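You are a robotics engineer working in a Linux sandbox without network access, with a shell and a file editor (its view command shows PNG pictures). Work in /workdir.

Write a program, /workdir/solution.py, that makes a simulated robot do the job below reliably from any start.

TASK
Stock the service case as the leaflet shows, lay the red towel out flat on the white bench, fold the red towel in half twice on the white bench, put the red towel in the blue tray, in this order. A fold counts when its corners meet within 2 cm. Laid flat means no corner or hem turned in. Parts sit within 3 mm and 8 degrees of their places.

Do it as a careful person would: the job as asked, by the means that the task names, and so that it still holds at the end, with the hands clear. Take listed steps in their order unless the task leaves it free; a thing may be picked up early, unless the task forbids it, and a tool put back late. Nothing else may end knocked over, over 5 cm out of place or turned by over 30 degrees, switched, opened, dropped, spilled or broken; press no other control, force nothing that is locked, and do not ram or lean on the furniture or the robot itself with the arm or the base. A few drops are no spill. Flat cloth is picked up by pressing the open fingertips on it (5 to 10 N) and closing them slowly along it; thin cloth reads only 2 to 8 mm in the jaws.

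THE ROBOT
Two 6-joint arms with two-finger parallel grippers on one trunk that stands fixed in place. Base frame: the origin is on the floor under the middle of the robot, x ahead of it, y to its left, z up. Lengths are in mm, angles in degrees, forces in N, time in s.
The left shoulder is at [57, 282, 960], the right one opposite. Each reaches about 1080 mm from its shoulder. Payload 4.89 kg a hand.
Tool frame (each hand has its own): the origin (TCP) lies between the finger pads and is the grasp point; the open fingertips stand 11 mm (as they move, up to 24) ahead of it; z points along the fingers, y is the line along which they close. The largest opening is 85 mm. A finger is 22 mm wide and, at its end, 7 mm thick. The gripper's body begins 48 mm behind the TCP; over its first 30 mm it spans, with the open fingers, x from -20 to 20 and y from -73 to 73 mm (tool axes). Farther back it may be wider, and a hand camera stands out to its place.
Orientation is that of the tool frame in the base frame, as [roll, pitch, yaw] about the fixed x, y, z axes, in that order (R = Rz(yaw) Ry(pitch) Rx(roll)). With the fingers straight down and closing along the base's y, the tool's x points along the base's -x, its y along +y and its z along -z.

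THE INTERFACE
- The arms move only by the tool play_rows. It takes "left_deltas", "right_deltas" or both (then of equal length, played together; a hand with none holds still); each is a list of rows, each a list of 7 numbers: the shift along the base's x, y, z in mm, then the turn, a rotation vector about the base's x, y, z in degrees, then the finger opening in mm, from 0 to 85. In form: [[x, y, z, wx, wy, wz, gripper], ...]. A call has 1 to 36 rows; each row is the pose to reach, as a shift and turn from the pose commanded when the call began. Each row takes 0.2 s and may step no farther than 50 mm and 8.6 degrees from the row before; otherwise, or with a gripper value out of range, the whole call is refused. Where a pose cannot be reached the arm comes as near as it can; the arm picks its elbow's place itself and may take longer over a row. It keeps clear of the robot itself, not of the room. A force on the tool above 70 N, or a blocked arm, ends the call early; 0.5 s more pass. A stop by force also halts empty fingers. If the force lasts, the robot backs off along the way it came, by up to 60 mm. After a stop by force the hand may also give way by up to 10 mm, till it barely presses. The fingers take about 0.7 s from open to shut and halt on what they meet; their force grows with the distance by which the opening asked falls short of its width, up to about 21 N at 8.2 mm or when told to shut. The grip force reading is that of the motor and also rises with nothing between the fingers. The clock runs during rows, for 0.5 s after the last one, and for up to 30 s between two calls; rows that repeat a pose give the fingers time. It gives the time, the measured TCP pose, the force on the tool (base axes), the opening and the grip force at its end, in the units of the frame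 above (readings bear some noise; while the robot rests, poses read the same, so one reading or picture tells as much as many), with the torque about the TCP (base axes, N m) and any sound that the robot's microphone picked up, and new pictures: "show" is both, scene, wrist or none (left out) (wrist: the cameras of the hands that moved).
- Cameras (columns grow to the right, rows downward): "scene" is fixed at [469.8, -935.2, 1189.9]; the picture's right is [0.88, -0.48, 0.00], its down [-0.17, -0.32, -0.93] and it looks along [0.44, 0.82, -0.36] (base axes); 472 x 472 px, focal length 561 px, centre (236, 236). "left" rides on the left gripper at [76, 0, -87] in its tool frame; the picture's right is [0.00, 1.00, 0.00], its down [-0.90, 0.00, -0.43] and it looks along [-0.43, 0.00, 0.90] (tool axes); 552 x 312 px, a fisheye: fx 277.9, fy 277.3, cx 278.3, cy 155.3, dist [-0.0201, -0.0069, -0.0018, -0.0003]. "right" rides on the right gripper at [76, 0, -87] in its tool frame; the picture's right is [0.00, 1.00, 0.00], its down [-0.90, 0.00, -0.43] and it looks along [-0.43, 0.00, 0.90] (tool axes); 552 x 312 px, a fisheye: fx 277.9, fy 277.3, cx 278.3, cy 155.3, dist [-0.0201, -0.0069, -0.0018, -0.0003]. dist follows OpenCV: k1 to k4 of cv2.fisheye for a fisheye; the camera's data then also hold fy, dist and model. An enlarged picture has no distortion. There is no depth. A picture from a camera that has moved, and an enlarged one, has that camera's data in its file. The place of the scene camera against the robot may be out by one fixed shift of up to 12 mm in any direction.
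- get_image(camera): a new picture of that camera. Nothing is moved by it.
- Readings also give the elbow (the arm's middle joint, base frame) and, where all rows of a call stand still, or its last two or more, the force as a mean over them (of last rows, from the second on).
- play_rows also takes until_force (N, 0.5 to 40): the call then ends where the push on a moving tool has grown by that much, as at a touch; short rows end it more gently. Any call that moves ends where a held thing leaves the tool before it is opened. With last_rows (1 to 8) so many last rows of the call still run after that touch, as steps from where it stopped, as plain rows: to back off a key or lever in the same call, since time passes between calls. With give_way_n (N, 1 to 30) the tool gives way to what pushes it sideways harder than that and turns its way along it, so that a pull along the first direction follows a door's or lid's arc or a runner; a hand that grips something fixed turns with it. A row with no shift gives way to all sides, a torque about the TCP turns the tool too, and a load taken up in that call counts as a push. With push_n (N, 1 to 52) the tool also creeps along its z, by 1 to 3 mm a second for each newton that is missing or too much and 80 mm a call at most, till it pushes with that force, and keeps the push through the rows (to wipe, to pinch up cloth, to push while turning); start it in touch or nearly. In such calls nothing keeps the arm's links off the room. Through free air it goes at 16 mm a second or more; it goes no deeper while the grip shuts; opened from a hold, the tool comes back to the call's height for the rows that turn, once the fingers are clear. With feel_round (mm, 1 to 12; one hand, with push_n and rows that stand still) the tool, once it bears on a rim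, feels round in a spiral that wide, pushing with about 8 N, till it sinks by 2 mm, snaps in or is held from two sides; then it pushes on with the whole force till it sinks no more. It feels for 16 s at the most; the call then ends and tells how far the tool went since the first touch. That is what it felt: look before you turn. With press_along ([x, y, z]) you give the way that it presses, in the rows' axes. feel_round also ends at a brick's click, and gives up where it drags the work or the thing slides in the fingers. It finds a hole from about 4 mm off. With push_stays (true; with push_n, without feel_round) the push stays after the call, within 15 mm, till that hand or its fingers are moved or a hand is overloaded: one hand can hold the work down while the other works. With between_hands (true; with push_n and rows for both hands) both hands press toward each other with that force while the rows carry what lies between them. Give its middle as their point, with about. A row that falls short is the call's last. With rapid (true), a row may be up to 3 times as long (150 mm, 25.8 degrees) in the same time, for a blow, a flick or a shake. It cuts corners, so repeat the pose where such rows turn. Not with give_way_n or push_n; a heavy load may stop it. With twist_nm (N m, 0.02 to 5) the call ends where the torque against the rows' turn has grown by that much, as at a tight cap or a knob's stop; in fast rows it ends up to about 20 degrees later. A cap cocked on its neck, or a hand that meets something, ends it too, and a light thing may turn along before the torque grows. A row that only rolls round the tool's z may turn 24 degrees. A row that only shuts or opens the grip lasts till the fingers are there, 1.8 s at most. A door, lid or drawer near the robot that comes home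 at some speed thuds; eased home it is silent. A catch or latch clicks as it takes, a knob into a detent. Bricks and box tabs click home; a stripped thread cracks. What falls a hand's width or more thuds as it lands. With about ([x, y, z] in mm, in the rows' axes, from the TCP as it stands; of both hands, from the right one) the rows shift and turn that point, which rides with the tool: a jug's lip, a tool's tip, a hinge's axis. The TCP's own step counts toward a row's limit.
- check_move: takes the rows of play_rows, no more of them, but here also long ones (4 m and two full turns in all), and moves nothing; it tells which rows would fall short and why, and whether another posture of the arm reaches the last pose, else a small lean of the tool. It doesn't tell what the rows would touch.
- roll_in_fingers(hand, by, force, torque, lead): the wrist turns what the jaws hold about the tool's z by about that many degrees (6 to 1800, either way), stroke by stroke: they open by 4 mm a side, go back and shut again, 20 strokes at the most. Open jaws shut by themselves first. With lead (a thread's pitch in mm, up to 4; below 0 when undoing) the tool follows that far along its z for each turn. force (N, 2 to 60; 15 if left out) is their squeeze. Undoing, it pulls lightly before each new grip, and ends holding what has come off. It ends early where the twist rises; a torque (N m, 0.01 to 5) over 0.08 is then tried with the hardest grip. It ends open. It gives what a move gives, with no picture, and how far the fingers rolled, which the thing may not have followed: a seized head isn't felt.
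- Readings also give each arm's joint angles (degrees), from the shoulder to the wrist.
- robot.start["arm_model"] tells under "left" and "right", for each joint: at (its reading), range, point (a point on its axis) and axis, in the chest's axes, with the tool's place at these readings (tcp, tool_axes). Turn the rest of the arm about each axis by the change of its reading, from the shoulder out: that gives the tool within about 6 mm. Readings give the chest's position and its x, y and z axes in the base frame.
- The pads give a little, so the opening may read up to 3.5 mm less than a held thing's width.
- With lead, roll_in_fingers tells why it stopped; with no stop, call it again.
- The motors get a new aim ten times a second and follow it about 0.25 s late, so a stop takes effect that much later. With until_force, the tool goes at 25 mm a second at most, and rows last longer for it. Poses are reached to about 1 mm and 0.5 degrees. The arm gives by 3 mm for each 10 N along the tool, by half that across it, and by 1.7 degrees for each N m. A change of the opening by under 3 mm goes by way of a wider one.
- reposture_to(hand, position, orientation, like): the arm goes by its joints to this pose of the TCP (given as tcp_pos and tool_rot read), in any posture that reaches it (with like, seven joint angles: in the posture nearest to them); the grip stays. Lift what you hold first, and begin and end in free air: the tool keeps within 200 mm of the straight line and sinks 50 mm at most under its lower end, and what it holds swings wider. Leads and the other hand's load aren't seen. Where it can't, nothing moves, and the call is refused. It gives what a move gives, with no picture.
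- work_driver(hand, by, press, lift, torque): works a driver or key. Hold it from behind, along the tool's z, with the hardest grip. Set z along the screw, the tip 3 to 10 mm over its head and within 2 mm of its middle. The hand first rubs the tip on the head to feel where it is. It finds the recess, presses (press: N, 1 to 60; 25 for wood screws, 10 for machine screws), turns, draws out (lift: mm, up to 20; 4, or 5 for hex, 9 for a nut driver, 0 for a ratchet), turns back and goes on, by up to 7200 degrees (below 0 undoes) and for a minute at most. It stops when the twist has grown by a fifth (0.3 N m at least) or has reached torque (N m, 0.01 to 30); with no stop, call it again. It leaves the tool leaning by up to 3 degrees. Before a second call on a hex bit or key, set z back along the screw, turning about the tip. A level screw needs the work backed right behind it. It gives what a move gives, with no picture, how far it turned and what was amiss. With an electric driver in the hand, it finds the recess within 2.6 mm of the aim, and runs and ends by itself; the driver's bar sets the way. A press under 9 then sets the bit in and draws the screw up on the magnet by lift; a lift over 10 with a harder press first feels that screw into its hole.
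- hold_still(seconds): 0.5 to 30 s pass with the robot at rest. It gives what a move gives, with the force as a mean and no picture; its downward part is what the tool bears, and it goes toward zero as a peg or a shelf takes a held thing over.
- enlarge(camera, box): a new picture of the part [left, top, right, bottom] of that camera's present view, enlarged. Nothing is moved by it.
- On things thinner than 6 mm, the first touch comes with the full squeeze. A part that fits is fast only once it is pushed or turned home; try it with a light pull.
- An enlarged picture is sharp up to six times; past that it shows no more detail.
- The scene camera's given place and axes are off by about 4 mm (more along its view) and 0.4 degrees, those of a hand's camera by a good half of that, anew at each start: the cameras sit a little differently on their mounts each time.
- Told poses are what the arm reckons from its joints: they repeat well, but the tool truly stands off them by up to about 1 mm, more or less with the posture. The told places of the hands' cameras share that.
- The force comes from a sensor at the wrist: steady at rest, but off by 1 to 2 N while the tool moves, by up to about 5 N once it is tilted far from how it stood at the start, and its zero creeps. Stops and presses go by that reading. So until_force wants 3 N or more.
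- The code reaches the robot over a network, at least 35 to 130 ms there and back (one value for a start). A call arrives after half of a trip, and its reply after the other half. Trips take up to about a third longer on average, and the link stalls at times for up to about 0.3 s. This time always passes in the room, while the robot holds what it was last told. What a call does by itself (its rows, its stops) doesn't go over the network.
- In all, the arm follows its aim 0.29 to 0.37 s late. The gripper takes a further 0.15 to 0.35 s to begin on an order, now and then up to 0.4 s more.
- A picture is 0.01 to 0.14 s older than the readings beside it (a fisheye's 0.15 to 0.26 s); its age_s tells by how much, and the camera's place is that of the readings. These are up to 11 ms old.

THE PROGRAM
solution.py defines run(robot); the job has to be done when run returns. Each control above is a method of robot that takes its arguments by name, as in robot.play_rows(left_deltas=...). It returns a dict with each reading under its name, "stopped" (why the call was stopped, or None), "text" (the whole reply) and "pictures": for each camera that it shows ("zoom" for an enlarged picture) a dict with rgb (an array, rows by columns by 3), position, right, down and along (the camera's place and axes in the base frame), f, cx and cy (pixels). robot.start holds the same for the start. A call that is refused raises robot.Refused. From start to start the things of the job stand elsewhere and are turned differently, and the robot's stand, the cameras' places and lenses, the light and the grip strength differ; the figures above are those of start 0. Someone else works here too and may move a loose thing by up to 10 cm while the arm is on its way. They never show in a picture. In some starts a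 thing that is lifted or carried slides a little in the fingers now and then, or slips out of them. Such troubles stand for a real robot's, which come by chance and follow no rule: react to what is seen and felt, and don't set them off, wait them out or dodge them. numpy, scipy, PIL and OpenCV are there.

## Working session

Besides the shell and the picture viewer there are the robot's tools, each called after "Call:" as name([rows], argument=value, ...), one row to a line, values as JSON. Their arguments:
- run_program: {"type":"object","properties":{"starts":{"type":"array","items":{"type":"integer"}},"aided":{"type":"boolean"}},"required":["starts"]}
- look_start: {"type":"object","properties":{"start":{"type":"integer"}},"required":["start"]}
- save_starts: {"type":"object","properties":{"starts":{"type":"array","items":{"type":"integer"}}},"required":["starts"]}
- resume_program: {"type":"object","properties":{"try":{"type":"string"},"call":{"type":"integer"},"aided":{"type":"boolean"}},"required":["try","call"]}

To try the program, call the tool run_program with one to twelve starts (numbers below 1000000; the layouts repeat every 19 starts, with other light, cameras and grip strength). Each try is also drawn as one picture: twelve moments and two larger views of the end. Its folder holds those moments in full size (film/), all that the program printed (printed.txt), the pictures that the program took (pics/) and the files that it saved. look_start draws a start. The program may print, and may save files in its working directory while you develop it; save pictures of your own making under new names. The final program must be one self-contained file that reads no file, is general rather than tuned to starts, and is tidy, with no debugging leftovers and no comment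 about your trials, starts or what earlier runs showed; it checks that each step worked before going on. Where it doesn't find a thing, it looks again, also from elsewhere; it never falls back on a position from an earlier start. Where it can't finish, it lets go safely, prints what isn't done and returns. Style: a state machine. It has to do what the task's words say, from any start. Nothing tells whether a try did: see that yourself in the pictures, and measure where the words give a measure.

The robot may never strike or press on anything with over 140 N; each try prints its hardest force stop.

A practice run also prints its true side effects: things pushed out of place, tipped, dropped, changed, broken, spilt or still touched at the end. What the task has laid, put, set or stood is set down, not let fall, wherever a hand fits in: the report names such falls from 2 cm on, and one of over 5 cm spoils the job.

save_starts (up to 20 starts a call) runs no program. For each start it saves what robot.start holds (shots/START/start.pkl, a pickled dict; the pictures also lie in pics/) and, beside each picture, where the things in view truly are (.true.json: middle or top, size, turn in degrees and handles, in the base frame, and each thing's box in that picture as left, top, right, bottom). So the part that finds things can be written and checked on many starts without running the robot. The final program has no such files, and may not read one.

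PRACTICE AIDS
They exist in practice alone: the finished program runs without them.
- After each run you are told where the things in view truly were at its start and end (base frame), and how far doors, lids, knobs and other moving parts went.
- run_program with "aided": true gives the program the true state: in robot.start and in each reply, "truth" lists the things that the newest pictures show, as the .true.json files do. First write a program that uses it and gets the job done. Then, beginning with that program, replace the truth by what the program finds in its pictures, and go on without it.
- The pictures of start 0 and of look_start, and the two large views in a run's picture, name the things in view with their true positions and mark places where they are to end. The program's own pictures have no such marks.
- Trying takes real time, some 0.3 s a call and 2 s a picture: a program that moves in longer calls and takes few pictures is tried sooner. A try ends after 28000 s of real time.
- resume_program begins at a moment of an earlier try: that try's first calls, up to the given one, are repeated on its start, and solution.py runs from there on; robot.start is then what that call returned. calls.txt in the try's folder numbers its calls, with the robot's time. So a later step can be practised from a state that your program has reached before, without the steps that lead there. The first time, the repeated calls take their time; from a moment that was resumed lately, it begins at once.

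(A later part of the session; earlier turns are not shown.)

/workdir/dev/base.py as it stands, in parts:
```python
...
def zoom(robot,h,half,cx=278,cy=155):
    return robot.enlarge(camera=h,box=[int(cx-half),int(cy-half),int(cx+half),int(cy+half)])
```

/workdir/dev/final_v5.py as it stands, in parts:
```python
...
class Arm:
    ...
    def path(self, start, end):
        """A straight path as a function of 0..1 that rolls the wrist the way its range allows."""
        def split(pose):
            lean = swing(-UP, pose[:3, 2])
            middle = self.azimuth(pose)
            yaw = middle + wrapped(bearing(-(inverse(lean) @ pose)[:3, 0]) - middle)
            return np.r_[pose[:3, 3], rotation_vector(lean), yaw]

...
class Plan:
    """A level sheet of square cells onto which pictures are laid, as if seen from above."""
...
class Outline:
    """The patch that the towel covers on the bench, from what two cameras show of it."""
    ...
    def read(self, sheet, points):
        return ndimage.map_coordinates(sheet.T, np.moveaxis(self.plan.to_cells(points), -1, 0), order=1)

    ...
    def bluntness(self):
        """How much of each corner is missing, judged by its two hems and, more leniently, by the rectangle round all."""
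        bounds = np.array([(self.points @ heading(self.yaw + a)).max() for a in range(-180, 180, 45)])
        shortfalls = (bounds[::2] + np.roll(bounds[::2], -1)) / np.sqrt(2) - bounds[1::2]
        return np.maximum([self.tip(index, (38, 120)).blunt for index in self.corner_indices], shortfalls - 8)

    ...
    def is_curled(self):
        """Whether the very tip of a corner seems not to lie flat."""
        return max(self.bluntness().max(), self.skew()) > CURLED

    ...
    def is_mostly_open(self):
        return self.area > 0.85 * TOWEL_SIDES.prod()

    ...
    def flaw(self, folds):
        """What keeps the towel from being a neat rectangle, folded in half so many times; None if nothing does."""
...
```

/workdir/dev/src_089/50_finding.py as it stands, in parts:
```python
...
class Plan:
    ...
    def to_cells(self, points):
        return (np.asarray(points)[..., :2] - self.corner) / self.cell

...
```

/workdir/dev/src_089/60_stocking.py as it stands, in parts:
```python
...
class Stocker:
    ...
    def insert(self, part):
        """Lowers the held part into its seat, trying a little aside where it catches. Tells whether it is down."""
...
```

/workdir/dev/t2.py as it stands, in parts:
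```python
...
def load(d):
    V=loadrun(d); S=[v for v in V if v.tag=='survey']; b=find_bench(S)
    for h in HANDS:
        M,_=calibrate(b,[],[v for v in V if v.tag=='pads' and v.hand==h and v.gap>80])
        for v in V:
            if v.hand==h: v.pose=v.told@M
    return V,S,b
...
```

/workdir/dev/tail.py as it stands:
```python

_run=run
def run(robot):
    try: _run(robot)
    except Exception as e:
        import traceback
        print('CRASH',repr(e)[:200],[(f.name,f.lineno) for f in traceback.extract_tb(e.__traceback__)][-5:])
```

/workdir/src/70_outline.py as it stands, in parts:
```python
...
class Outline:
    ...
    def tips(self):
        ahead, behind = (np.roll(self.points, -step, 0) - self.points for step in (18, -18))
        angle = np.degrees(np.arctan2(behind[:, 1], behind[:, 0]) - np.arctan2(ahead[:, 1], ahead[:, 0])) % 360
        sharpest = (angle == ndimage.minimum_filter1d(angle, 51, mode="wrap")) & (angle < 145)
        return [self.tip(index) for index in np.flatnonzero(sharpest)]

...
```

View /workdir/v/m191.png

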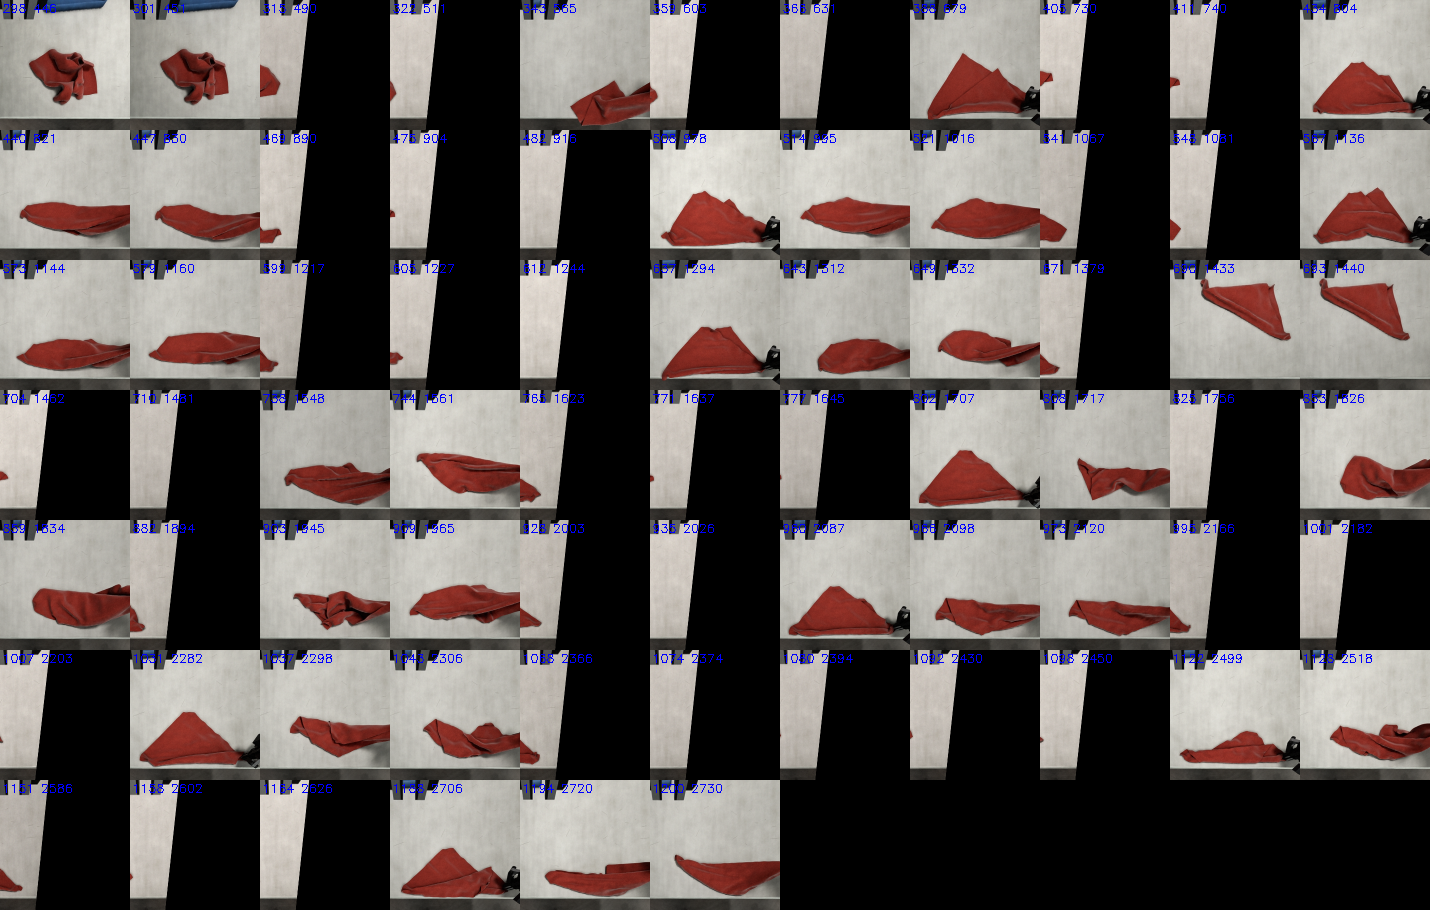

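View /workdir/v/m181.png

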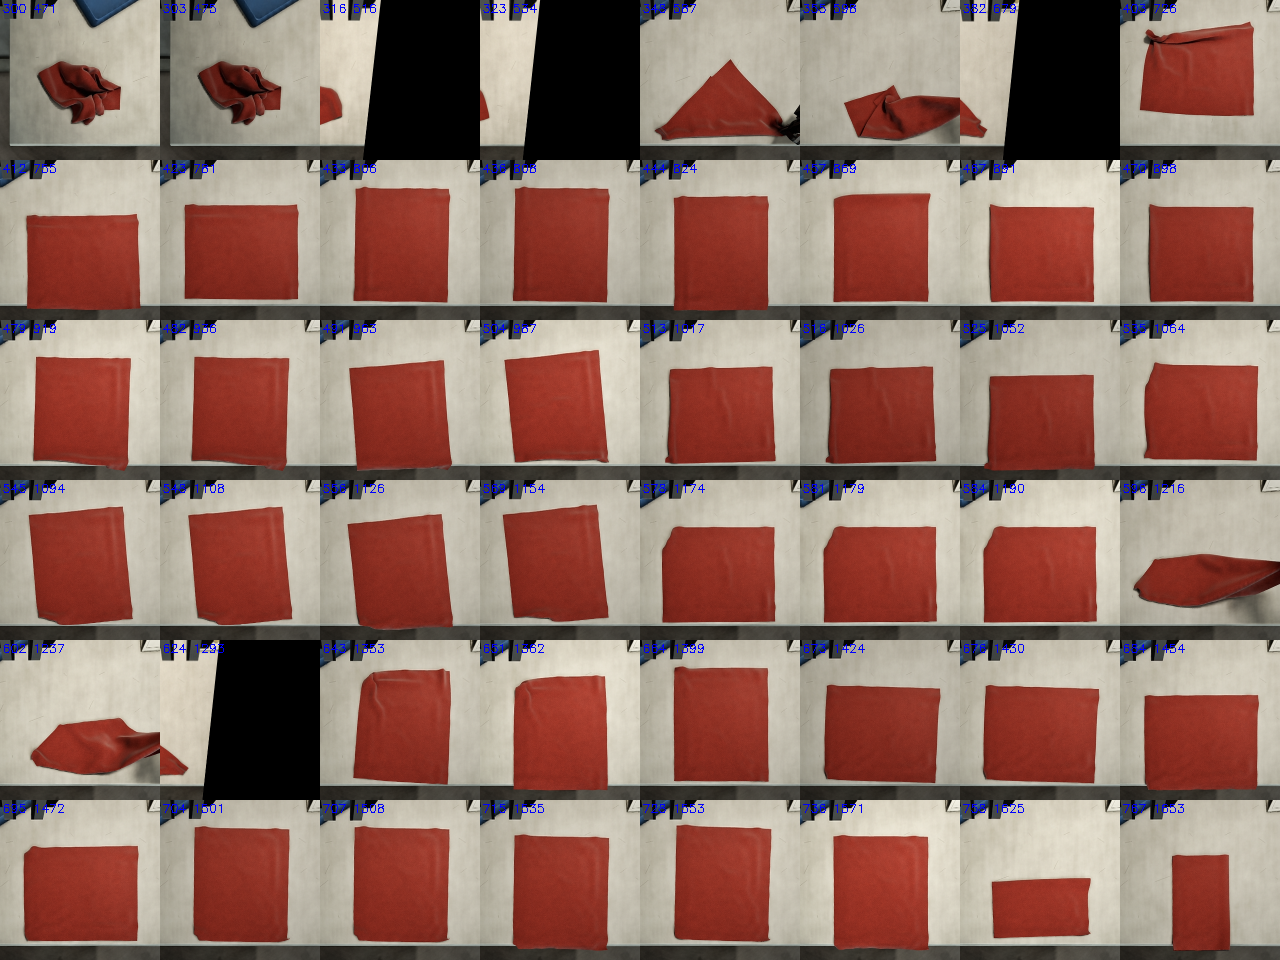

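```bash
cd /workdir; python3 dev/o2.py 090_start181 423,433,457,467; cp v/m.png v/a.png; python3 dev/o2.py 090_start181 504,535,664,725; cp v/m.png v/b.png; python3 -c "
import cv2,numpy as np
cv2.imwrite('v/m.png',np.vstack([cv2.imread('v/a.png'),cv2.imread('v/b.png')]))"; sed -n '380,436p' runs/090_start191/calls.txt | cut -c1-150
```

```text
423 102.65492299990979 [292.3 346.6 289.4 351.8] [1.4 3.1 0.7 1.6] [0.1 1.5 0.9 0. ] 2.349605857045219 [None, 'it has not the size and shape that it should have', 'it has not the size and shape that it should have']
433 102.2928482468609 [351.8 289.2 347.4 289.7] [1.1 3.7 4.2 1.8] [0.  0.  1.6 0.6] 2.6421465474959405 [None, 'it has not the size and shape that it should have', 'it has not the size and shape that it should have']
457 97.38799573400235 [333.6 290.5 318.4 292.1] [ 0.7  1.8 11.   0.5] [0.  0.  1.2 0.9] 13.925743299224905 ['it has not the size and shape that it should have', 'it has not the size and shape that it should have', 'it has not the size and shape that it should have']
467 94.58344588205028 [292.1 321.8 300.1 317.9] [0.5 1.3 2.  0.3] [1.2 5.4 0.  0.7] 8.927163520083354 ['it has not the size and shape that it should have', 'it has not the size and shape that it should have', 'it has not the size and shape that it should have']
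504 95.72876662739957 [348.3 292.  318.4 287.6] [ 2.6  2.2  1.8 13.7] [0.  0.9 0.8 8.7] 16.172719082851643 ['it has not the size and shape that it should have', 'it has not the size and shape that it should have', 'it has not the size and shape that it should have']
535 101.31449501645233 [292.7 322.4 296.6 349.9] [ 1.4  1.8 12.8  4. ] [1.1 3.8 5.  0.6] 14.861923363053165 ['it has not the size and shape that it should have', 'it has not the size and shape that it should have', 'it has not the size and shape that it should have']
664 102.7111031166257 [351.6 287.1 352.8 291.3] [0.8 1.1 0.9 1.5] [0.1 4.  0.  1.6] 5.222941198260116 [None, 'it has not the size and shape that it should have', 'it has not the size and shape that it should have']
380 659.7 s play_rows
381 661.1 s play_rows
382 662.4 s play_rows
383 663.7 s play_rows
384 671.6 s play_rows
385 672.9 s play_rows
386 675.0 s play_rows
387 676.5 s play_rows
388 679.4 s play_rows
389 679.5 s enlarge
390 682.3 s play_rows
391 685.2 s play_rows
392 690.1 s play_rows
393 696.8 s play_rows
394 699.7 s play_rows
395 699.9 s enlarge
396 702.8 s play_rows
397 704.7 s play_rows
398 709.6 s play_rows
399 716.4 s play_rows
400 719.3 s play_rows
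401 719.4 s enlarge
402 723.4 s play_rows
403 725.5 s play_rows
404 729.2 s play_rows
405 730.7 s play_rows
406 732.6 s play_rows
407 735.6 s play_rows
408 736.9 s play_rows
409 738.2 s play_rows
410 739.5 s play_rows
411 740.8 s play_rows
412 742.1 s play_rows
413 743.4 s play_rows
414 744.7 s play_rows
415 746.0 s play_rows
416 747.3 s play_rows
417 755.4 s play_rows
418 756.6 s play_rows
419 758.7 s play_rows
420 760.3 s play_rows
421 763.2 s play_rows
422 763.4 s enlarge
423 766.3 s play_rows
424 769.2 s play_rows
425 772.9 s play_rows
426 779.6 s play_rows
427 783.4 s play_rows
428 783.5 s enlarge
429 787.2 s play_rows
430 789.2 s play_rows
431 794.1 s play_rows
432 801.0 s play_rows
433 804.7 s play_rows
434 804.8 s enlarge
435 808.8 s play_rows
436 810.9 s play_rowsTraceback (most recent call last):
  File "/workdir/dev/o2.py", line 8, in <module>
    f=d+'/pics/%03d_zoom.png'%k; j=json.load(open(f[:-3]+'json')); p=np.array(j['position']); p=p*1000 if abs(p).max()<10 else p
                                             ~~~~^^^^^^^^^^^^^^^
FileNotFoundError: [Errno 2] No such file or directory: '/workdir/runs/090_start181/pics/725_zoom.json'
```

View /workdir/v/m.png

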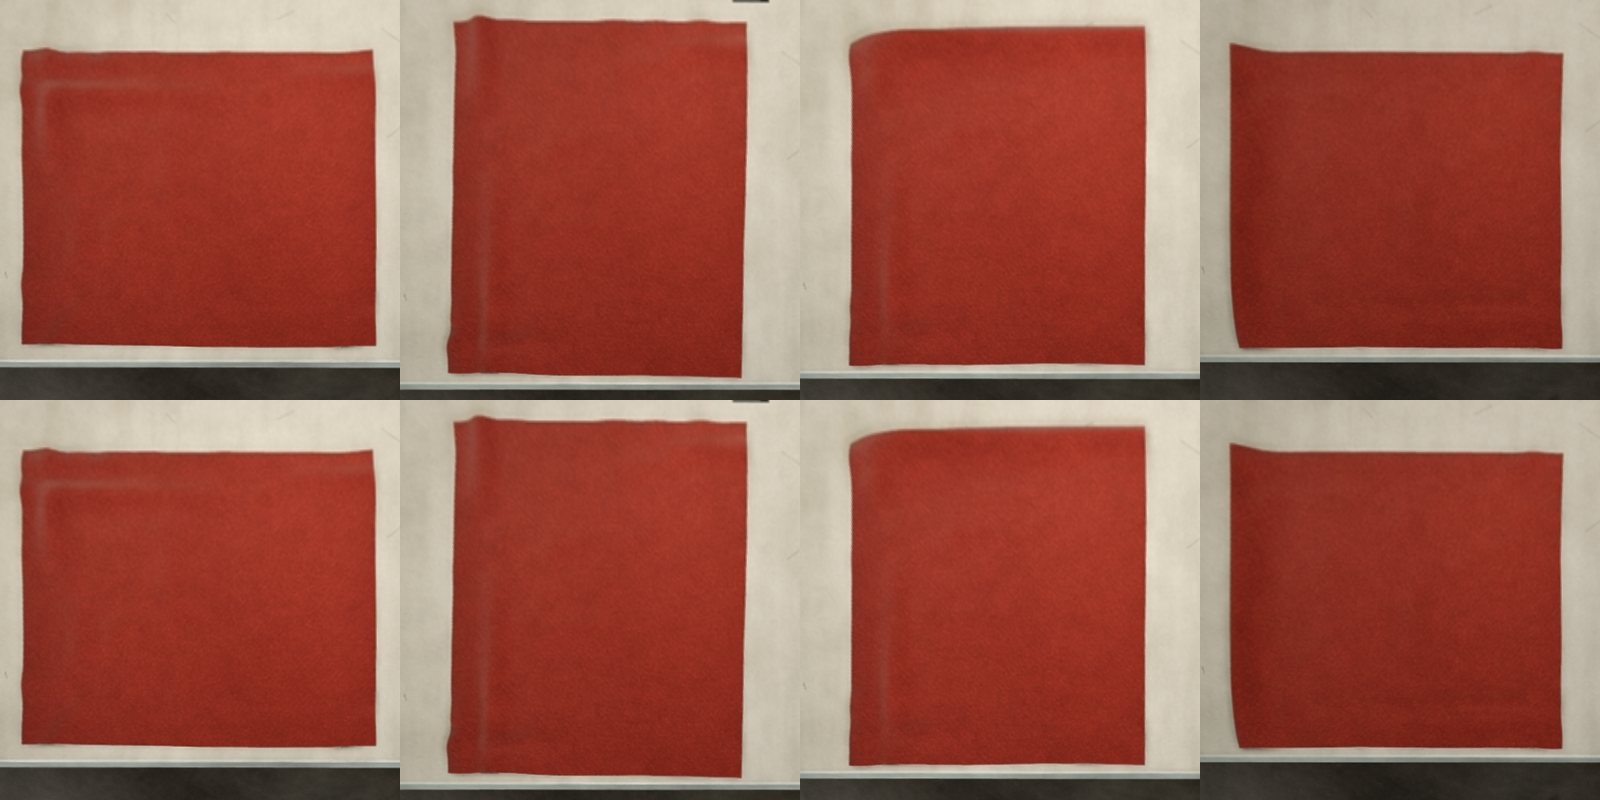

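```bash
cd /workdir; sed -n '1,135p' src/40_vision.py; grep -n "def look_at" -A16 src/20_robot.py; cat runs/090_start181/pics/433_zoom.json; head -5 runs/090_start181/calls.txt; ls runs/090_start181
```

```text
# ---------------------------------------------------------------- seeing

EDGE_BINS = 8
HUES = {"red": (-22, 12, 0.35), "orange": (9, 32, 0.45), "brass": (28, 62, 0.4), "green": (100, 170, 0.3),
        "blue": (195, 240, 0.4), "purple": (242, 300, 0.18)}


def camera_pose(picture):
    pose = shift(*picture["position"])
    pose[:3, :3] = Rotation.from_matrix(np.array([picture["right"], picture["down"], picture["along"]]).T).as_matrix()
    return pose


def disc(radius):
    return cv2.getStructuringElement(cv2.MORPH_ELLIPSE, (2 * int(radius) + 1,) * 2)


def white_balance(rgb):
    """Gains that turn the bright, pale part of a picture grey."""
    pixels = np.reshape(rgb, (-1, 3)).astype(float)
    pale = pixels[(np.ptp(pixels, axis=1) < 0.35 * pixels.max(1)) & (pixels.min(1) > np.median(pixels.min(1)))]
    return pale.mean() / pale.mean(0) if len(pale) else np.ones(3)


class View:
    """One undistorted picture and the camera that took it."""

    def __init__(self, picture, hand, tool, gap, mount, mount_error, balance):
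        self.rgb = cv2.GaussianBlur(np.asarray(picture["rgb"], np.float32) * np.float32(balance), (0, 0), 1.0)
        self.f, self.centre = picture["f"], np.array([picture["cx"], picture["cy"]]) - 0.5
        self.told = tool @ mount
        self.pose = self.told @ mount_error
        self.hand, self.tool, self.gap = hand, tool, gap
        self.masks, self.edge_maps = {}, None

    def pixels(self, points):
        """Pixels of points in the camera's own frame."""
        return points[..., :2] / np.maximum(points[..., 2:], 1.0) * self.f + self.centre

    def project(self, points):
        return self.pixels(placed(inverse(self.pose), points))

    def on_plane(self, pixels, z):
        flat = (np.asarray(pixels, float) - self.centre) / self.f
        rays = np.concatenate([flat, np.ones_like(flat[..., :1])], -1) @ self.pose[:3, :3].T
        return self.pose[:3, 3] + rays * (z - self.pose[2, 3]) / np.minimum(rays[..., 2:], -1e-3)

    def frames(self, pixels, margin=3):
        return ((pixels > margin) & (pixels < np.array(self.rgb.shape[1::-1]) - 1 - margin)).all(-1)

    def index(self, pixels):
        whole = np.clip(np.round(pixels), 0, np.array(self.rgb.shape[1::-1]) - 1).astype(int)
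        return whole[..., 1], whole[..., 0]

    def shows(self, points, things=(), margin=0.0):
        """Which points are in the picture, hidden neither by the hand nor by things (shape, pose)."""
        eye = self.pose[:3, 3]
        local, local_eye = placed(inverse(self.tool), points), placed(inverse(self.tool), eye)
        near, far = ray_spans(hand_boxes(self.gap)[:-1] + [[-margin], [margin]], local_eye, local - local_eye)
        shown = self.frames(self.project(points)) & ~((near < far) & (near < 0.99) & (far > 0)).any(0)
        for shape, pose in things:
            shown[shown] = ~shape.hides(placed(inverse(pose), points[shown]), placed(inverse(pose), eye))
        return shown

    def past_hand(self):
        """The pixels that the hand does not cover."""
        if "past hand" not in self.masks:
            height, width = self.rgb.shape[:2]
            flat = (np.stack(np.meshgrid(spaced(0, width, 6), spaced(0, height, 6)), -1) - self.centre) / self.f
            points = placed(self.pose, 400 * np.dstack([flat, np.ones(flat.shape[:2])]))
            free = np.uint8(self.shows(points.reshape(-1, 3), margin=2.0).reshape(flat.shape[:2]))
            self.masks["past hand"] = cv2.resize(cv2.erode(free, None), (width, height)) > 0
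        return self.masks["past hand"]

    def mask(self, colour):
        if colour not in self.masks:
            hue, saturation, value = cv2.split(cv2.cvtColor(self.rgb / 255, cv2.COLOR_RGB2HSV))
            bright = min(np.percentile(value[::4, ::4], 85), 0.75)
            if colour in HUES:
                low, high, least = HUES[colour]
                found = (((hue - low) % 360 < high - low) & (saturation > least)
                         & (saturation * value > 0.025 + 0.04 * bright))
            elif colour == "coil":
                found = cv2.morphologyEx(np.uint8(self.mask("brass")), cv2.MORPH_CLOSE, disc(self.f / 120)) > 0
            elif colour == "hole":
                size = int(14 * self.f / 250) | 1
                around = cv2.morphologyEx(value, cv2.MORPH_CLOSE, np.ones((size, size), np.uint8))
                found = (value < 0.72 * around) & (around > 0.42 * bright) & (saturation * value < 0.12)
            else:
                found = {"white": (saturation < 0.3) & (value > 0.3 * bright),
                         "steel": (saturation < 0.4) & (value > 0.22 * bright),
                         "dark": (value < 0.5) & (saturation * value < 0.12),
                         "black": (value < 0.62 * bright) & (saturation * value < 0.12), "any": value >= 0}[colour]
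            self.masks[colour] = found
        return self.masks[colour]

    def blobs(self, colour, z, least, most):
        """Middles of the patches of a colour, taken to lie at height z, whose areas are within limits."""
        mask = cv2.morphologyEx(self.mask(colour).astype(np.uint8), cv2.MORPH_CLOSE, np.ones((3, 3), np.uint8))
        _, _, stats, middles = cv2.connectedComponentsWithStats(mask)
        points = self.on_plane(middles[1:], z)
        areas = stats[1:, cv2.CC_STAT_AREA] * (placed(inverse(self.pose), points)[:, 2] / self.f) ** 2
        return points[(areas > least) & (areas < most) & self.shows(points)]

    def edge_distances(self):
        """For each direction of the edge normal, the distance in quarter pixels to the nearest such edge."""
        if self.edge_maps is None:
            dx, dy = cv2.Sobel(self.rgb, cv2.CV_32F, 1, 0), cv2.Sobel(self.rgb, cv2.CV_32F, 0, 1)
            channel = (dx * dx + dy * dy).argmax(-1)[..., None]
            dx, dy = (np.take_along_axis(d, channel, -1)[..., 0] * 8 for d in (dx, dy))
            grain = max(np.percentile(np.hypot(dx, dy), 40), 28.0)
            edges = cv2.Canny(dx.astype(np.int16), dy.astype(np.int16), 2.5 * grain, 4.5 * grain, L2gradient=True) > 0
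            angle = np.degrees(np.arctan2(dy, dx))
            facing = (edges & (np.abs(wrapped(angle - k * 180 / EDGE_BINS, 180)) < 22) for k in range(EDGE_BINS))
            self.edge_maps = np.array([cv2.convertScaleAbs(cv2.distanceTransform(np.uint8(~found), cv2.DIST_L2, 3), alpha=4)
                                       for found in facing])
        return self.edge_maps

    def outline(self, shape, pose, others=()):
        """The edge points of a shape that this view shows, and their directions, in the shape's frame."""
        points, directions = shape.edges(placed(inverse(pose), self.pose[:3, 3]))
        shown = self.shows(placed(pose, points), [(shape, pose), *others])
        return points[shown], directions[shown]

    def edge_offsets(self, pixels, normals, reach):
        """How far along its normal each pixel is from a clear edge; NaN where there is none."""
        steps = np.arange(-np.ceil(reach) - 1.5, np.ceil(reach) + 1.6, 0.5)
        lines = np.float32(pixels[:, None] + normals[:, None] * steps[:, None])
        profile = cv2.remap(self.rgb, lines[..., 0], lines[..., 1], cv2.INTER_CUBIC, None, cv2.BORDER_REPLICATE)
        slope = length(profile[:, 2:] - profile[:, :-2])
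        before, middle, after = slope[:, :-2], slope[:, 1:-1], slope[:, 2:]
        merit = np.sqrt(middle) * ((middle >= before) & (middle > after) & (middle > 2.5))
        merit = merit * np.exp(-(steps[2:-2] / reach) ** 2)
        pick = np.arange(len(pixels)), merit.argmax(1)
        fine = 0.25 * (after[pick] - before[pick]) / np.maximum(2 * middle[pick] - before[pick] - after[pick], 1e-6)
229:    def look_at(self, hand, points, margin=15.0):
230-        """An enlarged picture that holds these points with a margin round them."""
231-        lens = self.lens[hand]
232-        seen = placed(inverse(self.pose(hand) @ self.mount[hand]), np.reshape(points, (-1, 3)))
233-        angle = np.radians(angle_between(seen, UP))
234-        angle = angle * np.polyval([*lens["dist"][::-1], 1], angle ** 2)
235-        pixels = unit(seen[:, :2]) * angle[:, None] * lens["f"] + (lens["cx"], lens["cy"])
236-        size = np.array(lens["rgb"].shape[1::-1])
237-        middle = np.clip((pixels.max(0) + pixels.min(0)) / 2, 30, size - 30)
238-        half = np.maximum(np.ptp(pixels, axis=0) / 2 + margin * lens["f"] / length(seen).mean(), 46)
239-        return self.look(hand, [*np.maximum(middle - half, 0), *np.minimum(middle + half, size)])
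240-
241-
{"position": [513.4, 221.6, 1259.9], "right": [0.0042, 1.0, -0.0013], "down": [0.7943, -0.0025, 0.6074], "along": [0.6074, -0.0035, -0.7943], "f": 438.6, "cx": 479.1, "cy": 424.8, "age_s": 0.195}1 2.0 s play_rows
2 2.2 s enlarge
3 2.4 s enlarge
4 2.5 s enlarge
5 2.7 s enlarge
calls.txt
film
film.png
pics
printed.txt
solution.py
```

```bash
cd /workdir; ls dev; cat dev/mk.sh; cat dev/final.py; ls -t dev | head -8
```

```text
_all.py
aided1.py
base.py
bias.py
callof.py
cloth0.py
collect.py
crop.py
cu.py
drawn.py
drop.py
e1.py
e10.py
e11.py
e12.py
e13.py
e2.py
e3.py
e4.py
e5.py
e6.py
e6lib.py
e7.py
e8.py
e9.py
ed.py
f1.py
fal.sh
fallen.py
final.py
final_v1.py
final_v2.py
final_v3.py
final_v4.py
final_v5.py
flats.py
folds.py
fresh.py
hook.py
last.sh
layouts.py
lib.py
looks.py
looks2.py
meas_case.py
meas_parts.py
mk.sh
mont.py
names.py
o2.py
outl.py
ps.sh
res.sh
resume.py
show.py
slides.py
snaps.py
src_056
src_068
src_069
src_071
src_075
src_079
src_088
src_089
stages.py
t1.py
t10.py
t11.py
t12.py
t13.py
t14.py
t15.py
t16.py
t17.py
t18.py
t19.py
t2.py
t20.py
t21.py
t3.py
t4.py
t5.py
t6.py
t7.py
t8.py
t9.py
tail.py
tl.sh
towel_only.py
track.py
trayv.py
turnplan.py
var.sh
vs.py
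x1.py
zs.py
#!/bin/sh
cd /workdir; cat src/*.py dev/hook.py "$@" dev/tail.py > solution.py; python3 -c "import ast;ast.parse(open('solution.py').read())"
"""Builds the final solution.py from src/ without the development calls."""
import ast, glob, re, sys
src = "".join(open(f).read() for f in sorted(glob.glob('/workdir/src/*.py')))
DEV = {'log', 'snap', 'note_state'}
tree = ast.parse(src)
lines = src.split('\n')
cuts = []
for node in ast.walk(tree):
    dev = (isinstance(node, ast.Expr) and isinstance(node.value, ast.Call) and isinstance(node.value.func, ast.Name) and node.value.func.id in DEV) or \
          (isinstance(node, ast.Assign) and isinstance(node.targets[0], ast.Name) and node.targets[0].id == 'note')
    if dev:
        assert node.lineno == node.end_lineno, lines[node.lineno - 1]
        cuts.append((node.lineno - 1, node.col_offset, node.end_col_offset))
for i, a, b in sorted(cuts, reverse=True):
    l = lines[i][:a] + lines[i][b:]
    lines[i] = l
for i in {c[0] for c in cuts}:
    l = re.sub(r'[; ]+$', '', lines[i])
    lines[i] = l if l.strip() else None
out = '\n'.join(l for l in lines if l is not None).rstrip() + '\n'
ast.parse(out)
for word in ('log(', 'snap(', 'true_', 'truth', 'open(', 'note_state'):
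    hits = [l for l in out.split('\n') if re.search(r'(?<![a-z_])' + re.escape(word), l)]
    assert not hits, hits
open(sys.argv[1] if len(sys.argv) > 1 else '/workdir/solution.py', 'w').write(out)
print(len(out.split('\n')), 'lines; longest', max(map(len, out.split('\n'))))
o2.py
src_089
final_v5.py
hook.py
looks2.py
src_088
final_v4.py
_all.py
```

```bash
cd /workdir; cat dev/hook.py dev/tail.py dev/resume.py dev/towel_only.py dev/ed.py; grep -n "class Plan" -A45 src/*.py | cut -d- -f3- | head -60; sed -n '215,228p' src/20_robot.py
```

```text
# ---- development only: log every view
import pickle as _pk, json as _js
_LOG=open('views.jsonl','w'); _TAG=['']; _N=[0]
_look=Rig.look
def _logged(self,hand,box):
    v=_look(self,hand,box)
    import sys as _s
    f=_s._getframe(1); names=[]
    while f and len(names)<4:
        if not f.f_code.co_name.startswith(('<','look_at')): names.append(f.f_code.co_name)
        f=f.f_back
    v.n=_N[0]
    _LOG.write(_js.dumps(dict(n=_N[0],tag=_TAG[0],by=names,hand=hand,t=self.reading['time'],tool=v.tool.tolist(),gap=v.gap,mount=self.mount[hand].tolist(),err=self.mount_error[hand].tolist(),bal=list(self.balance[hand])))+'\n'); _LOG.flush(); _N[0]+=1
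    return v
Rig.look=_logged

_play=Rig.play
def _checked(self,tracks,**o):
    r=_play(self,tracks,**o)
    if not o and (r or any(length((self.pose(h)-t[-1][0])[:3,3])>8 for h,t in tracks.items())):
        print('SHORT',self.reading['time'],[l for l in self.reading['text'].split('\n') if len(l.split(':')[0])>20 and 'joints allow' not in l],r)
    return r
Rig.play=_checked

_RIG=[None]; _DBG=open('log.txt','w')
np.set_printoptions(precision=1,suppress=True,linewidth=200,legacy='1.25')
_init0=Rig.__init__
def _init1(self,robot): _init0(self,robot); _RIG[0]=self
Rig.__init__=_init1
def log(*a):
    print(_RIG[0].reading['time'] if _RIG[0] else 0,'v%d'%_N[0],*[round(float(x),2) if isinstance(x,(float,np.floating)) else x for x in a],file=_DBG,flush=True)
def snap(tag,box=(0,120,320,440)):
    r=_RIG[0].robot.enlarge(camera='scene',box=list(box))
    t=[t for t in r.get('truth',[]) if t['name']=='red towel']
    log(tag,t and (str(np.int_(t[0]['own_corners']).tolist()).replace(' ',''),t[0]['lies_open']),[_RIG[0].gap(h) for h in HANDS])

_T={}
class _Spy:
    def __init__(s,r): s._r=r; s.note(r.start)
    def note(s,rep):
        if isinstance(rep,dict):
            for t in rep.get('truth') or []: _T[t['name']]=t
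        return rep
    def __getattr__(s,n):
        f=getattr(s._r,n)
        return f if n in('start','Refused') else (lambda **k: s.note(f(**k)))
_init2=Rig.__init__
def _init3(self,robot): _init2(self,robot); self.robot=_Spy(robot)
Rig.__init__=_init3
def true_error(part,pose):
    t=_T.get(part.name)
    if not t: return ''
    return 'E%s tilt %.1f/%.1f yaw %.0f'%(placed(pose,(0,0,part.shape.height/2))-t['centre'],angle_between(pose[:3,2],UP),t.get('tilt',0),wrapped(bearing(pose[:3,0])-t['yaw'],180)*(part.period>0))
def report(): pass
def true_hold(part,tool):
    t=_T.get(part.name)
    return 'H%s'%placed(inverse(tool),t['centre']) if t else ''
def true_aim(part,pose,case,facing):
    t,c=_T.get(part.name),_T.get('service case')
    if not t or not c: return ''
    yaw=bearing(case[:3,0]); yaw+=wrapped(c['yaw']-yaw,90)
    seat=placed(shift(*c['centre'])@turn(z=yaw),part.seat)-placed(case,part.seat)
    mid=t['centre']-placed(pose,(0,0,part.shape.height/2))
    return '%.2f %.2f %.2f %.2f'%(*placed(inverse(facing),seat)[:2],*placed(inverse(facing),mid)[:2])
_C=[0]; _STATES={}
_sg=_Spy.__getattr__
def _counted(s,n):
    if n not in('start','Refused'): _C[0]+=1
    return _sg(s,n)
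_Spy.__getattr__=_counted
_note=_Spy.note
def _moved(s,rep):
    if isinstance(rep,dict) and _RIG[0] and min(_RIG[0].grip.values())>0:
        for t in rep.get('truth') or []:
            o=_T.get(t['name'])
            if o and 'centre' in t and 'centre' in o and abs(t['centre'][2]-o['centre'][2])<3 and length(np.subtract(t['centre'],o['centre']))>20 and 'towel' not in t['name']: log('MOVED',t['name'],o['centre'],t['centre'])
    return _note(s,rep)
_Spy.note=_moved
def note_state(job,state):
    log('STATE',state.__name__,'call',_C[0]); sc=job.scene
    _STATES[_C[0]]=_pk.dumps(dict(state=state.__name__,scene={k:getattr(sc,k) for k in 'bench case tray edge towel lane'.split()},parts=[(p.pose,p.seated) for p in (*sc.parts,sc.stand)],
        rig={k:getattr(job.rig,k) for k in 'mount mount_error balance grip'.split()},start={k:v for k,v in job.rig.robot.start.items() if k!='pictures'} if not _START else _START,
        lens={h:{k:(v if k!='rgb' else v.shape) for k,v in job.rig.lens[h].items()} for h in HANDS},home=job.tray.home,progress=job.progress,sides=None,holds=dict(sc.towel_holds),sp={k:getattr(job.spreader,k) for k in ('span','drop','twists')},open_side=getattr(job.folder,'open_side',1),outline=job.outline and {k:v for k,v in job.outline.__dict__.items() if k not in('plan','shade','depth')}))
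    _pk.dump(_STATES,open('states.pkl','wb'))
_START={}
def resume_job(robot,run,call,state=None):
    import glob
    S=_pk.loads(_pk.load(open(glob.glob('/workdir/runs/'+run+'*/states.pkl')[0],'rb'))[call]); now=dict(robot.start); _START.update(S['start']); _C[0]=call
    robot.start.update(S['start']); robot.start['pictures']={h:dict(l,rgb=np.full(l['rgb'],128,np.uint8)) for h,l in S['lens'].items()}
    job=Job(robot); job.rig.__dict__.update(S['rig']); job.rig.reading=now; sc=job.scene; sc.__dict__.update(S['scene']); job.tray.home=S['home']
    for a in job.rig.arm.values(): a.bench=sc.bench
    for p,(a,b) in zip((*sc.parts,sc.stand),S['parts']): p.pose,p.seated=a,b
    job.folder.open_side=S['open_side']; job.progress,job.sides=S['progress'],S['sides']; sc.towel_holds.update(S['holds']); job.spreader.__dict__.update(S['sp'])
    if S['outline']: job.outline=Outline.__new__(Outline); job.outline.__dict__.update(S['outline'])
    return job,getattr(job,state or S['state'])

_run=run
def run(robot):
    try: _run(robot)
    except Exception as e:
        import traceback
        print('CRASH',repr(e)[:200],[(f.name,f.lineno) for f in traceback.extract_tb(e.__traceback__)][-5:])

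_MODEL={'left': {'at': [0.96, 18.25, 0.0, 91.82, 110.01, 90.0, 1.01], 'range': [[-170.0, 170.0], [-95.0, 112.0], [0.0, 0.0], [2.0, 164.0], [-66.0, 273.0], [-170.0, 170.0], [-175.0, 175.0]], 'point': [[60.0, 420.0, 0.0], [57.7, 282.0, 0.0], [57.7, 282.0, 0.0], [192.9, 410.8, 403.6], [561.1, 404.6, 269.2], [559.0, 277.6, 269.2], [658.9, 276.0, 169.1]], 'axis': [[0.0, 0.0, -1.0], [0.0167, 0.9999, 0.0], [0.0, 0.0, 0.0], [0.0167, 0.9999, 0.0], [-0.0167, -0.9999, 0.0], [0.9999, -0.0167, -0.001], [0.001, -0.0001, 1.0]], 'slides': [False, False, False, False, False, False, False], 'tcp': [658.7, 276.0, 27.0], 'tool_axes': [[-1.0, -0.0009, 0.001], [-0.0009, 1.0, 0.0001], [-0.001, 0.0001, -1.0]]}, 'right': {'at': [9.05, 20.06, 0.0, 79.81, 99.88, 89.98, 9.02], 'range': [[-170.0, 170.0], [-95.0, 112.0], [0.0, 0.0], [2.0, 164.0], [-66.0, 273.0], [-170.0, 170.0], [-175.0, 175.0]], 'point': [[60.0, -420.0, 0.0], [38.3, -283.7, 0.0], [38.3, -283.7, 0.0], [202.9, -390.2, 399.2], [584.3, -329.4, 332.1], [564.3, -204.0, 332.1], [663.1, -188.2, 232.1]], 'axis': [[0.0, 0.0, 1.0], [-0.1573, 0.9876, 0.0], [0.0, 0.0, 0.0], [-0.1573, 0.9876, 0.0], [0.1573, -0.9876, 0.0], [-0.9876, -0.1573, -0.0003], [0.0002, 0.0004, -1.0]], 'slides': [False, False, False, False, False, False, False], 'tcp': [663.1, -188.2, 90.0], 'tool_axes': [[-1.0, -0.0006, -0.0002], [-0.0006, 1.0, 0.0004], [0.0002, 0.0004, -1.0]]}}
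_init=Rig.__init__
def _resumed(self,robot):
    st=robot.start
    if len(st.get('pictures',{}))<3 or 'arm_model' not in st:
        st.update(robot.play_rows(left_deltas=[[0,0,0,0,0,0,85]],right_deltas=[[0,0,0,0,0,0,85]],show='both')); st['arm_model']=_MODEL
    _init(self,robot)
Rig.__init__=_resumed
def _make(job):
    sc=job.scene; ymax=max(p.pose[1,3] for p in sc.parts if p.pose is not None); _mr=Job.make_room
    class L(Scene):
        lane=property(lambda s:s.__dict__['lane'],lambda s,v:s.__dict__.__setitem__('lane',max(v,ymax+235)))
    sc.__class__=L
    return job.make_room
def run(robot):
    job=Job(robot); job.survey(); state=_make(job)
    for n,v in LIMITS.items(): job.rules[getattr(job,n)]=(v,job.rules[getattr(job,n)][1])
    job.rig.park=(lambda p:lambda h:None if h in job.scene.towel_holds else p(h))(job.rig.park)
    try: job.run(state)
    except Trouble as t: print(t)
def edit(p,*pairs):
    p='/workdir/'+p; s=open(p).read()
    for a,b in pairs:
        if isinstance(a,tuple): i=s.index(a[0]); a=s[i:s.index(a[1],i) if a[1] else None]
        assert s.count(a)==1,(p,a)
        s=s.replace(a,b)
    open(p,'w').write(s)
src/50_finding.py:3:class Plan:
    """A level sheet of square cells onto which pictures are laid, as if seen from above."""

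    def __init__(self, middle, half, z, cell=2.0):
        self.corner, self.cell = np.asarray(middle[:2], float) - half, cell
        x, y = np.meshgrid(*(np.arange(0, 2 * h, cell) for h in np.broadcast_to(half, 2)))
        self.points = np.dstack([x + self.corner[0], y + self.corner[1], np.full(x.shape, z)])

    def to_bench(self, cells):
        return np.asarray(cells) * self.cell + self.corner

    def to_cells(self, points):
        return (np.asarray(points)[..., :2] - self.corner) / self.cell

    def lay(self, view, image):
        """The image of a view on the sheet, and the cells that the view shows."""
        pixels = np.float32(view.project(self.points))
        return (cv2.remap(np.float32(image), pixels, None, cv2.INTER_LINEAR),
                cv2.remap(np.float32(view.past_hand()), pixels, None, cv2.INTER_NEAREST) > 0)

    def cover(self, views, *colours):
        """The cells that have one of the colours in most of the views that show them."""
        votes = 0.0
        for view in views:
            found, shown = self.lay(view, np.any([view.mask(colour) for colour in colours], axis=0))
            votes = votes + shown * (found - 0.5)
        return np.uint8(votes > 0)

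    def patches(self, cover, least):
        """The outlines of the patches with at least this area."""
        outlines, _ = cv2.findContours(cover, cv2.RETR_EXTERNAL, cv2.CHAIN_APPROX_NONE)
        return [self.to_bench(o[:, 0]) for o in outlines if cv2.contourArea(o) * self.cell ** 2 >= least]


def on_bench(bench, points, margin=0.0):
    return (np.abs(placed(inverse(bench), points)[..., :2]) < np.subtract(BENCH_HALF, margin)).all(-1)


def find_bench(views):
    """The pose of the bench top, from its front edge and its ends."""
    guess = shift(950, 0, BENCH_HEIGHT)
    for axis, reach in ((0, 120), (1, 260), (0, 12)):
        shifts = np.outer(np.arange(-reach, reach, 2.0), np.eye(3)[axis])
        match = edge_match(BENCH, guess, shifts, views, 3.0)
        guess = shift(*shifts[match.argmax()]) @ guess
    return refine(BENCH, guess, views, (5, 5, 0.01, 0.001), reaches=(6, 4, 3))
                break
            self.move({hand: goal}, speed=60, rest=1)

    def set_grip(self, hands, opening, steps=1):
        self.play({hand: [(self.pose(hand), gap) for gap in
                          [*np.linspace(np.clip(self.gap(hand), 0, WIDE_OPEN), opening, steps + 1)[1:], opening, opening]]
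                   for hand in hands})

    def look(self, hand, box):
        """An enlarged picture of a part of the hand camera's view."""
        picture = self.robot.enlarge(camera=hand, box=[int(v) for v in box])["pictures"]["zoom"]
        return View(picture, hand, self.pose(hand), self.gap(hand),
                    self.mount[hand], self.mount_error[hand], self.balance[hand])
```

```bash
cd /workdir; cat > dev/o3.py <<'E'
import sys,json,glob,os,pickle
exec(open('/workdir/dev/final_v5.py').read())
np.set_printoptions(precision=0,suppress=True,linewidth=200)
def pic(d,k):
    f=d+'/pics/%03d_zoom.png'%k
    if not os.path.exists(f): return None
    j=json.load(open(f[:-3]+'json')); j['position']=np.array(j['position']); j['file']=f; return j
def outline_of(js,y0):
    plan=Plan(np.array([785,y0,742.]),np.array([250,300]),742.,1.0); cov=[]
    for j in js:
        im=cv2.GaussianBlur(cv2.imread(j['file']).astype(np.float32),(0,0),1.0); P=plan.points-j['position']
        z=P@j['along']; u,v=np.float32(P@j['right']/z*j['f']+j['cx']),np.float32(P@j['down']/z*j['f']+j['cy'])
        o=cv2.remap(im,u,v,1); shown=(u>0)&(v>0)&(u<im.shape[1]-1)&(v<im.shape[0]-1)
        cov.append(np.where(shown,(o[...,2]>1.6*o[...,1])&(o[...,2]>30),np.nan))
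    cov=np.nan_to_num(np.where(np.isnan(cov),cov[::-1],cov))>.5
    O=Outline(plan,cov,o[...,2]); O.im=o; return O
def looks(d):
    N=sorted(int(os.path.basename(f).split('_')[0]) for f in glob.glob(d+'/pics/*zoom.png')); out=[]; skip=-1
    for n in N:
        a,b=pic(d,n),pic(d,n+1)
        if n==skip or not(a['position'][2]>1230 and a['position'][0]<560): continue
        if b and b['position'][2]>1230 and abs(b['position'][1]-a['position'][1])>100: skip=n+1; out.append((n,[a,b]))
        else: out.append((n,[a]))
    return out
def one(d):
    s=os.path.basename(d)+': '
    for n,js in looks(d):
        if len(js)<2: s+='.'; continue
        try: O=outline_of(js,js[0]['position'][1]-190)
        except Exception as e: s+='?'; continue
        if not O.is_mostly_open(): s+=' (%d)'%(O.area/1000); continue
        if O.points[:,0].min()<592 and abs(O.yaw)<12: s+=' e'; continue
        s+=' %d%s%s%d'%(n,'LC'[int(O.width>O.length)],'x' if O.flaw(0) else '~' if O.is_curled() else '=',O.bluntness().max())
    return s
if __name__=='__main__':
    from multiprocessing import Pool
    for s in Pool(6).map(one,sorted(sum((glob.glob('/workdir/runs/%s*'%a) for a in sys.argv[1:]),[]))): print(s)
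E
nproc; time python3 dev/o3.py 088 090
```

```text
2
088_start171:  (27) (27).. 418Lx5 e.. e (51) (51) (26) (26) (26)
088_start172:  (30) (29)... 447Lx27 e 469Lx13 e (50) (50) (26) (26) (26)
088_start173:  (24) (24)... 467Lx8 e 489L=5 e (50) (50) (25) (25) (25)
088_start174:  (27) (26).. 410Lx4 e 432L=1 e (50) (50) (26) (26) (26)
088_start175:  (24) (24).. 365Lx10 e 387L=6 e (50) (50) (25) (25) (25)
088_start176:  (25) (25) (27) (27) (27) (27)........ 483Lx30 e 504Lx11 514Cx12 517Cx13 e 536C~11 545Lx11 548Lx11 e 569L~11 e (50) (50) (50).......... 784Cx20 e 803Cx12 812Lx13 815Lx13 e 836Lx13 845Cx14 848Cx14 e 866Cx13 876Lx13 879Lx14 e 899Lx12 909Cx13 912Cx12 e 930Cx13 939Lx8 942Lx8 952Cx11 955Cx11 958Cx11............. 1137Lx19 e 1157L~11 1167C~10 1170C~10 e 1188C~11 1197Lx14 1200Lx14 e 1221L~7 e (51) (51) (25) (25) (25)
088_start177:  (23) (23).... 404Cx17 e 424C=2 434L=3 437L=3 e 458L=4 e (51) (51) (26) (26) (26)
088_start178:  (22) (22).... (88) e 427C=3 437L=2 440L=3 e 462L=2 e (50) (50) (26) (26) (26)
088_start179:  (23) (23).... 414Cx21 e 433C=1 443L=2 446L=2 e 468L=2 e (50) (50) (25) (25) (25)
088_start189:  (22) (23)..... 407Cx14 e 427C=4 437L=4 440L=4 e 461L=3 e (50) (50) (25) (25) (25) (25) (26)... (18) (18)... (14) (14)....... 769Lx13 e 790L~11 799C=6 802C=6 e 821C=5 830L=4 833L=4 e 854L=3 e (50) (50) (25) (25) (25)
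090_start180:  (29) (29)..... 419Lx21 e 441L~11 450C~10 454C~11 e 473C~11 482L~11 485L~9 e 507L~10 e (50) (50) (25) (26) (25)
090_start181:  (27) (27)..... (88) e 423C=3 433L=4 436L=4 e 457Lx11 467Cx1 470Cx1 e e e 504Lx13 513Cx11 516Cx11 e 535Cx12 545Lx18 548Lx18 e 569Lx16 578Cx21 581Cx21 584Cx21... 643Lx37 e 664L=2 673C=7 676C=6 e 695Cx16 704Lx15 707Lx15 e 728L=6 e (52) (51) (25) (26) (26)
090_start182:  (19) (19).. 409Lx6 e 431L=3 e (51) (50) (25) (25) (25)
090_start183:  (26) (26).. 360Lx4 e 382L=2 e (50) (50) (25) (25) (25)
090_start184:  (23) (23)... 423C=6 e 443C=3 452L=3 456L=3 e 477L=4 e (50) (50) (25) (25) (25) (25) (25)... (12) (12)...... 748Cx24 e 766C=4 776L=4 779L=4 e 799L~1 e (49) (50) (25) (25) (25)
090_start185:  (25) (25)... 382Cx7 e 402C=3 412L=3 415L=4 e 436L=4 e (49) (50) (25) (25) (25)
090_start186:  (27) (27).. 369L=7 e 391L=2 e (51) (51) (25) (25) (25)
090_start187:  (25) (26)... 420Lx20 e 442L=6 e (50) (51) (26) (26) (26)
090_start188:  (22) (22).. 414Lx6 e 435L=2 e (51) (50) (25) (25) (25)
090_start191:  (30) (30)............................. (35) (35).............................................
090_start195:  (25) (24)....... 471Cx22 e 490C~9 500L=6 503L=7 e 524L=5 e (50) (49) (26) (26) (26)
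090_start208:  (24) (24)..... 403Cx13 e 423C=5 432L=5 436L=6 e 457L=3 e (50) (50) (26) (26) (26)
real	0m9.350s
user	0m15.471s
sys	0m1.864s
```

```bash
cd /workdir; cat > dev/o4.py <<'E'
import sys; sys.path.insert(0,'/workdir/dev')
from o3 import *
d=glob.glob('/workdir/runs/'+sys.argv[1]+'*')[0]; lo,hi=map(int,sys.argv[2].split('-')); s=int(sys.argv[3]); c=int(sys.argv[4]); only=len(sys.argv)>5
ims=[]
for n,js in looks(d):
    if not lo<=n<=hi: continue
    j=js[0]; p=j['position']; y0=(p+np.array(j['along'])*(742-p[2])/j['along'][2])[1]
    try: O=outline_of(js,y0)
    except Exception as e: continue
    if only and O.area<40000: continue
    im=np.uint8(np.clip(O.im*1.25,0,255)).transpose(1,0,2)[::-1,::-1].copy()
    for t in O.tips():
        q=O.plan.to_cells(t.point); q=(int(599-q[1]),int(499-q[0])); cv2.circle(im,q,3,(0,255,0),-1); cv2.putText(im,'%.2f'%t.quality,(q[0]-20,q[1]-14),0,.6,(0,90,0),2)
    im=im[130:480,40:560]; cv2.putText(im,'%d'%n,(2,22),0,.8,(255,0,0),2); ims.append(cv2.resize(im,(s,s*350//520),interpolation=cv2.INTER_AREA))
ims+=[ims[0]*0]*(-len(ims)%c)
cv2.imwrite('/workdir/v/m.png',np.vstack([np.hstack(ims[i:i+c]) for i in range(0,len(ims),c)]))
E
python3 dev/o4.py 090_start191 290-570 380 4
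```

```text
(no output)
```

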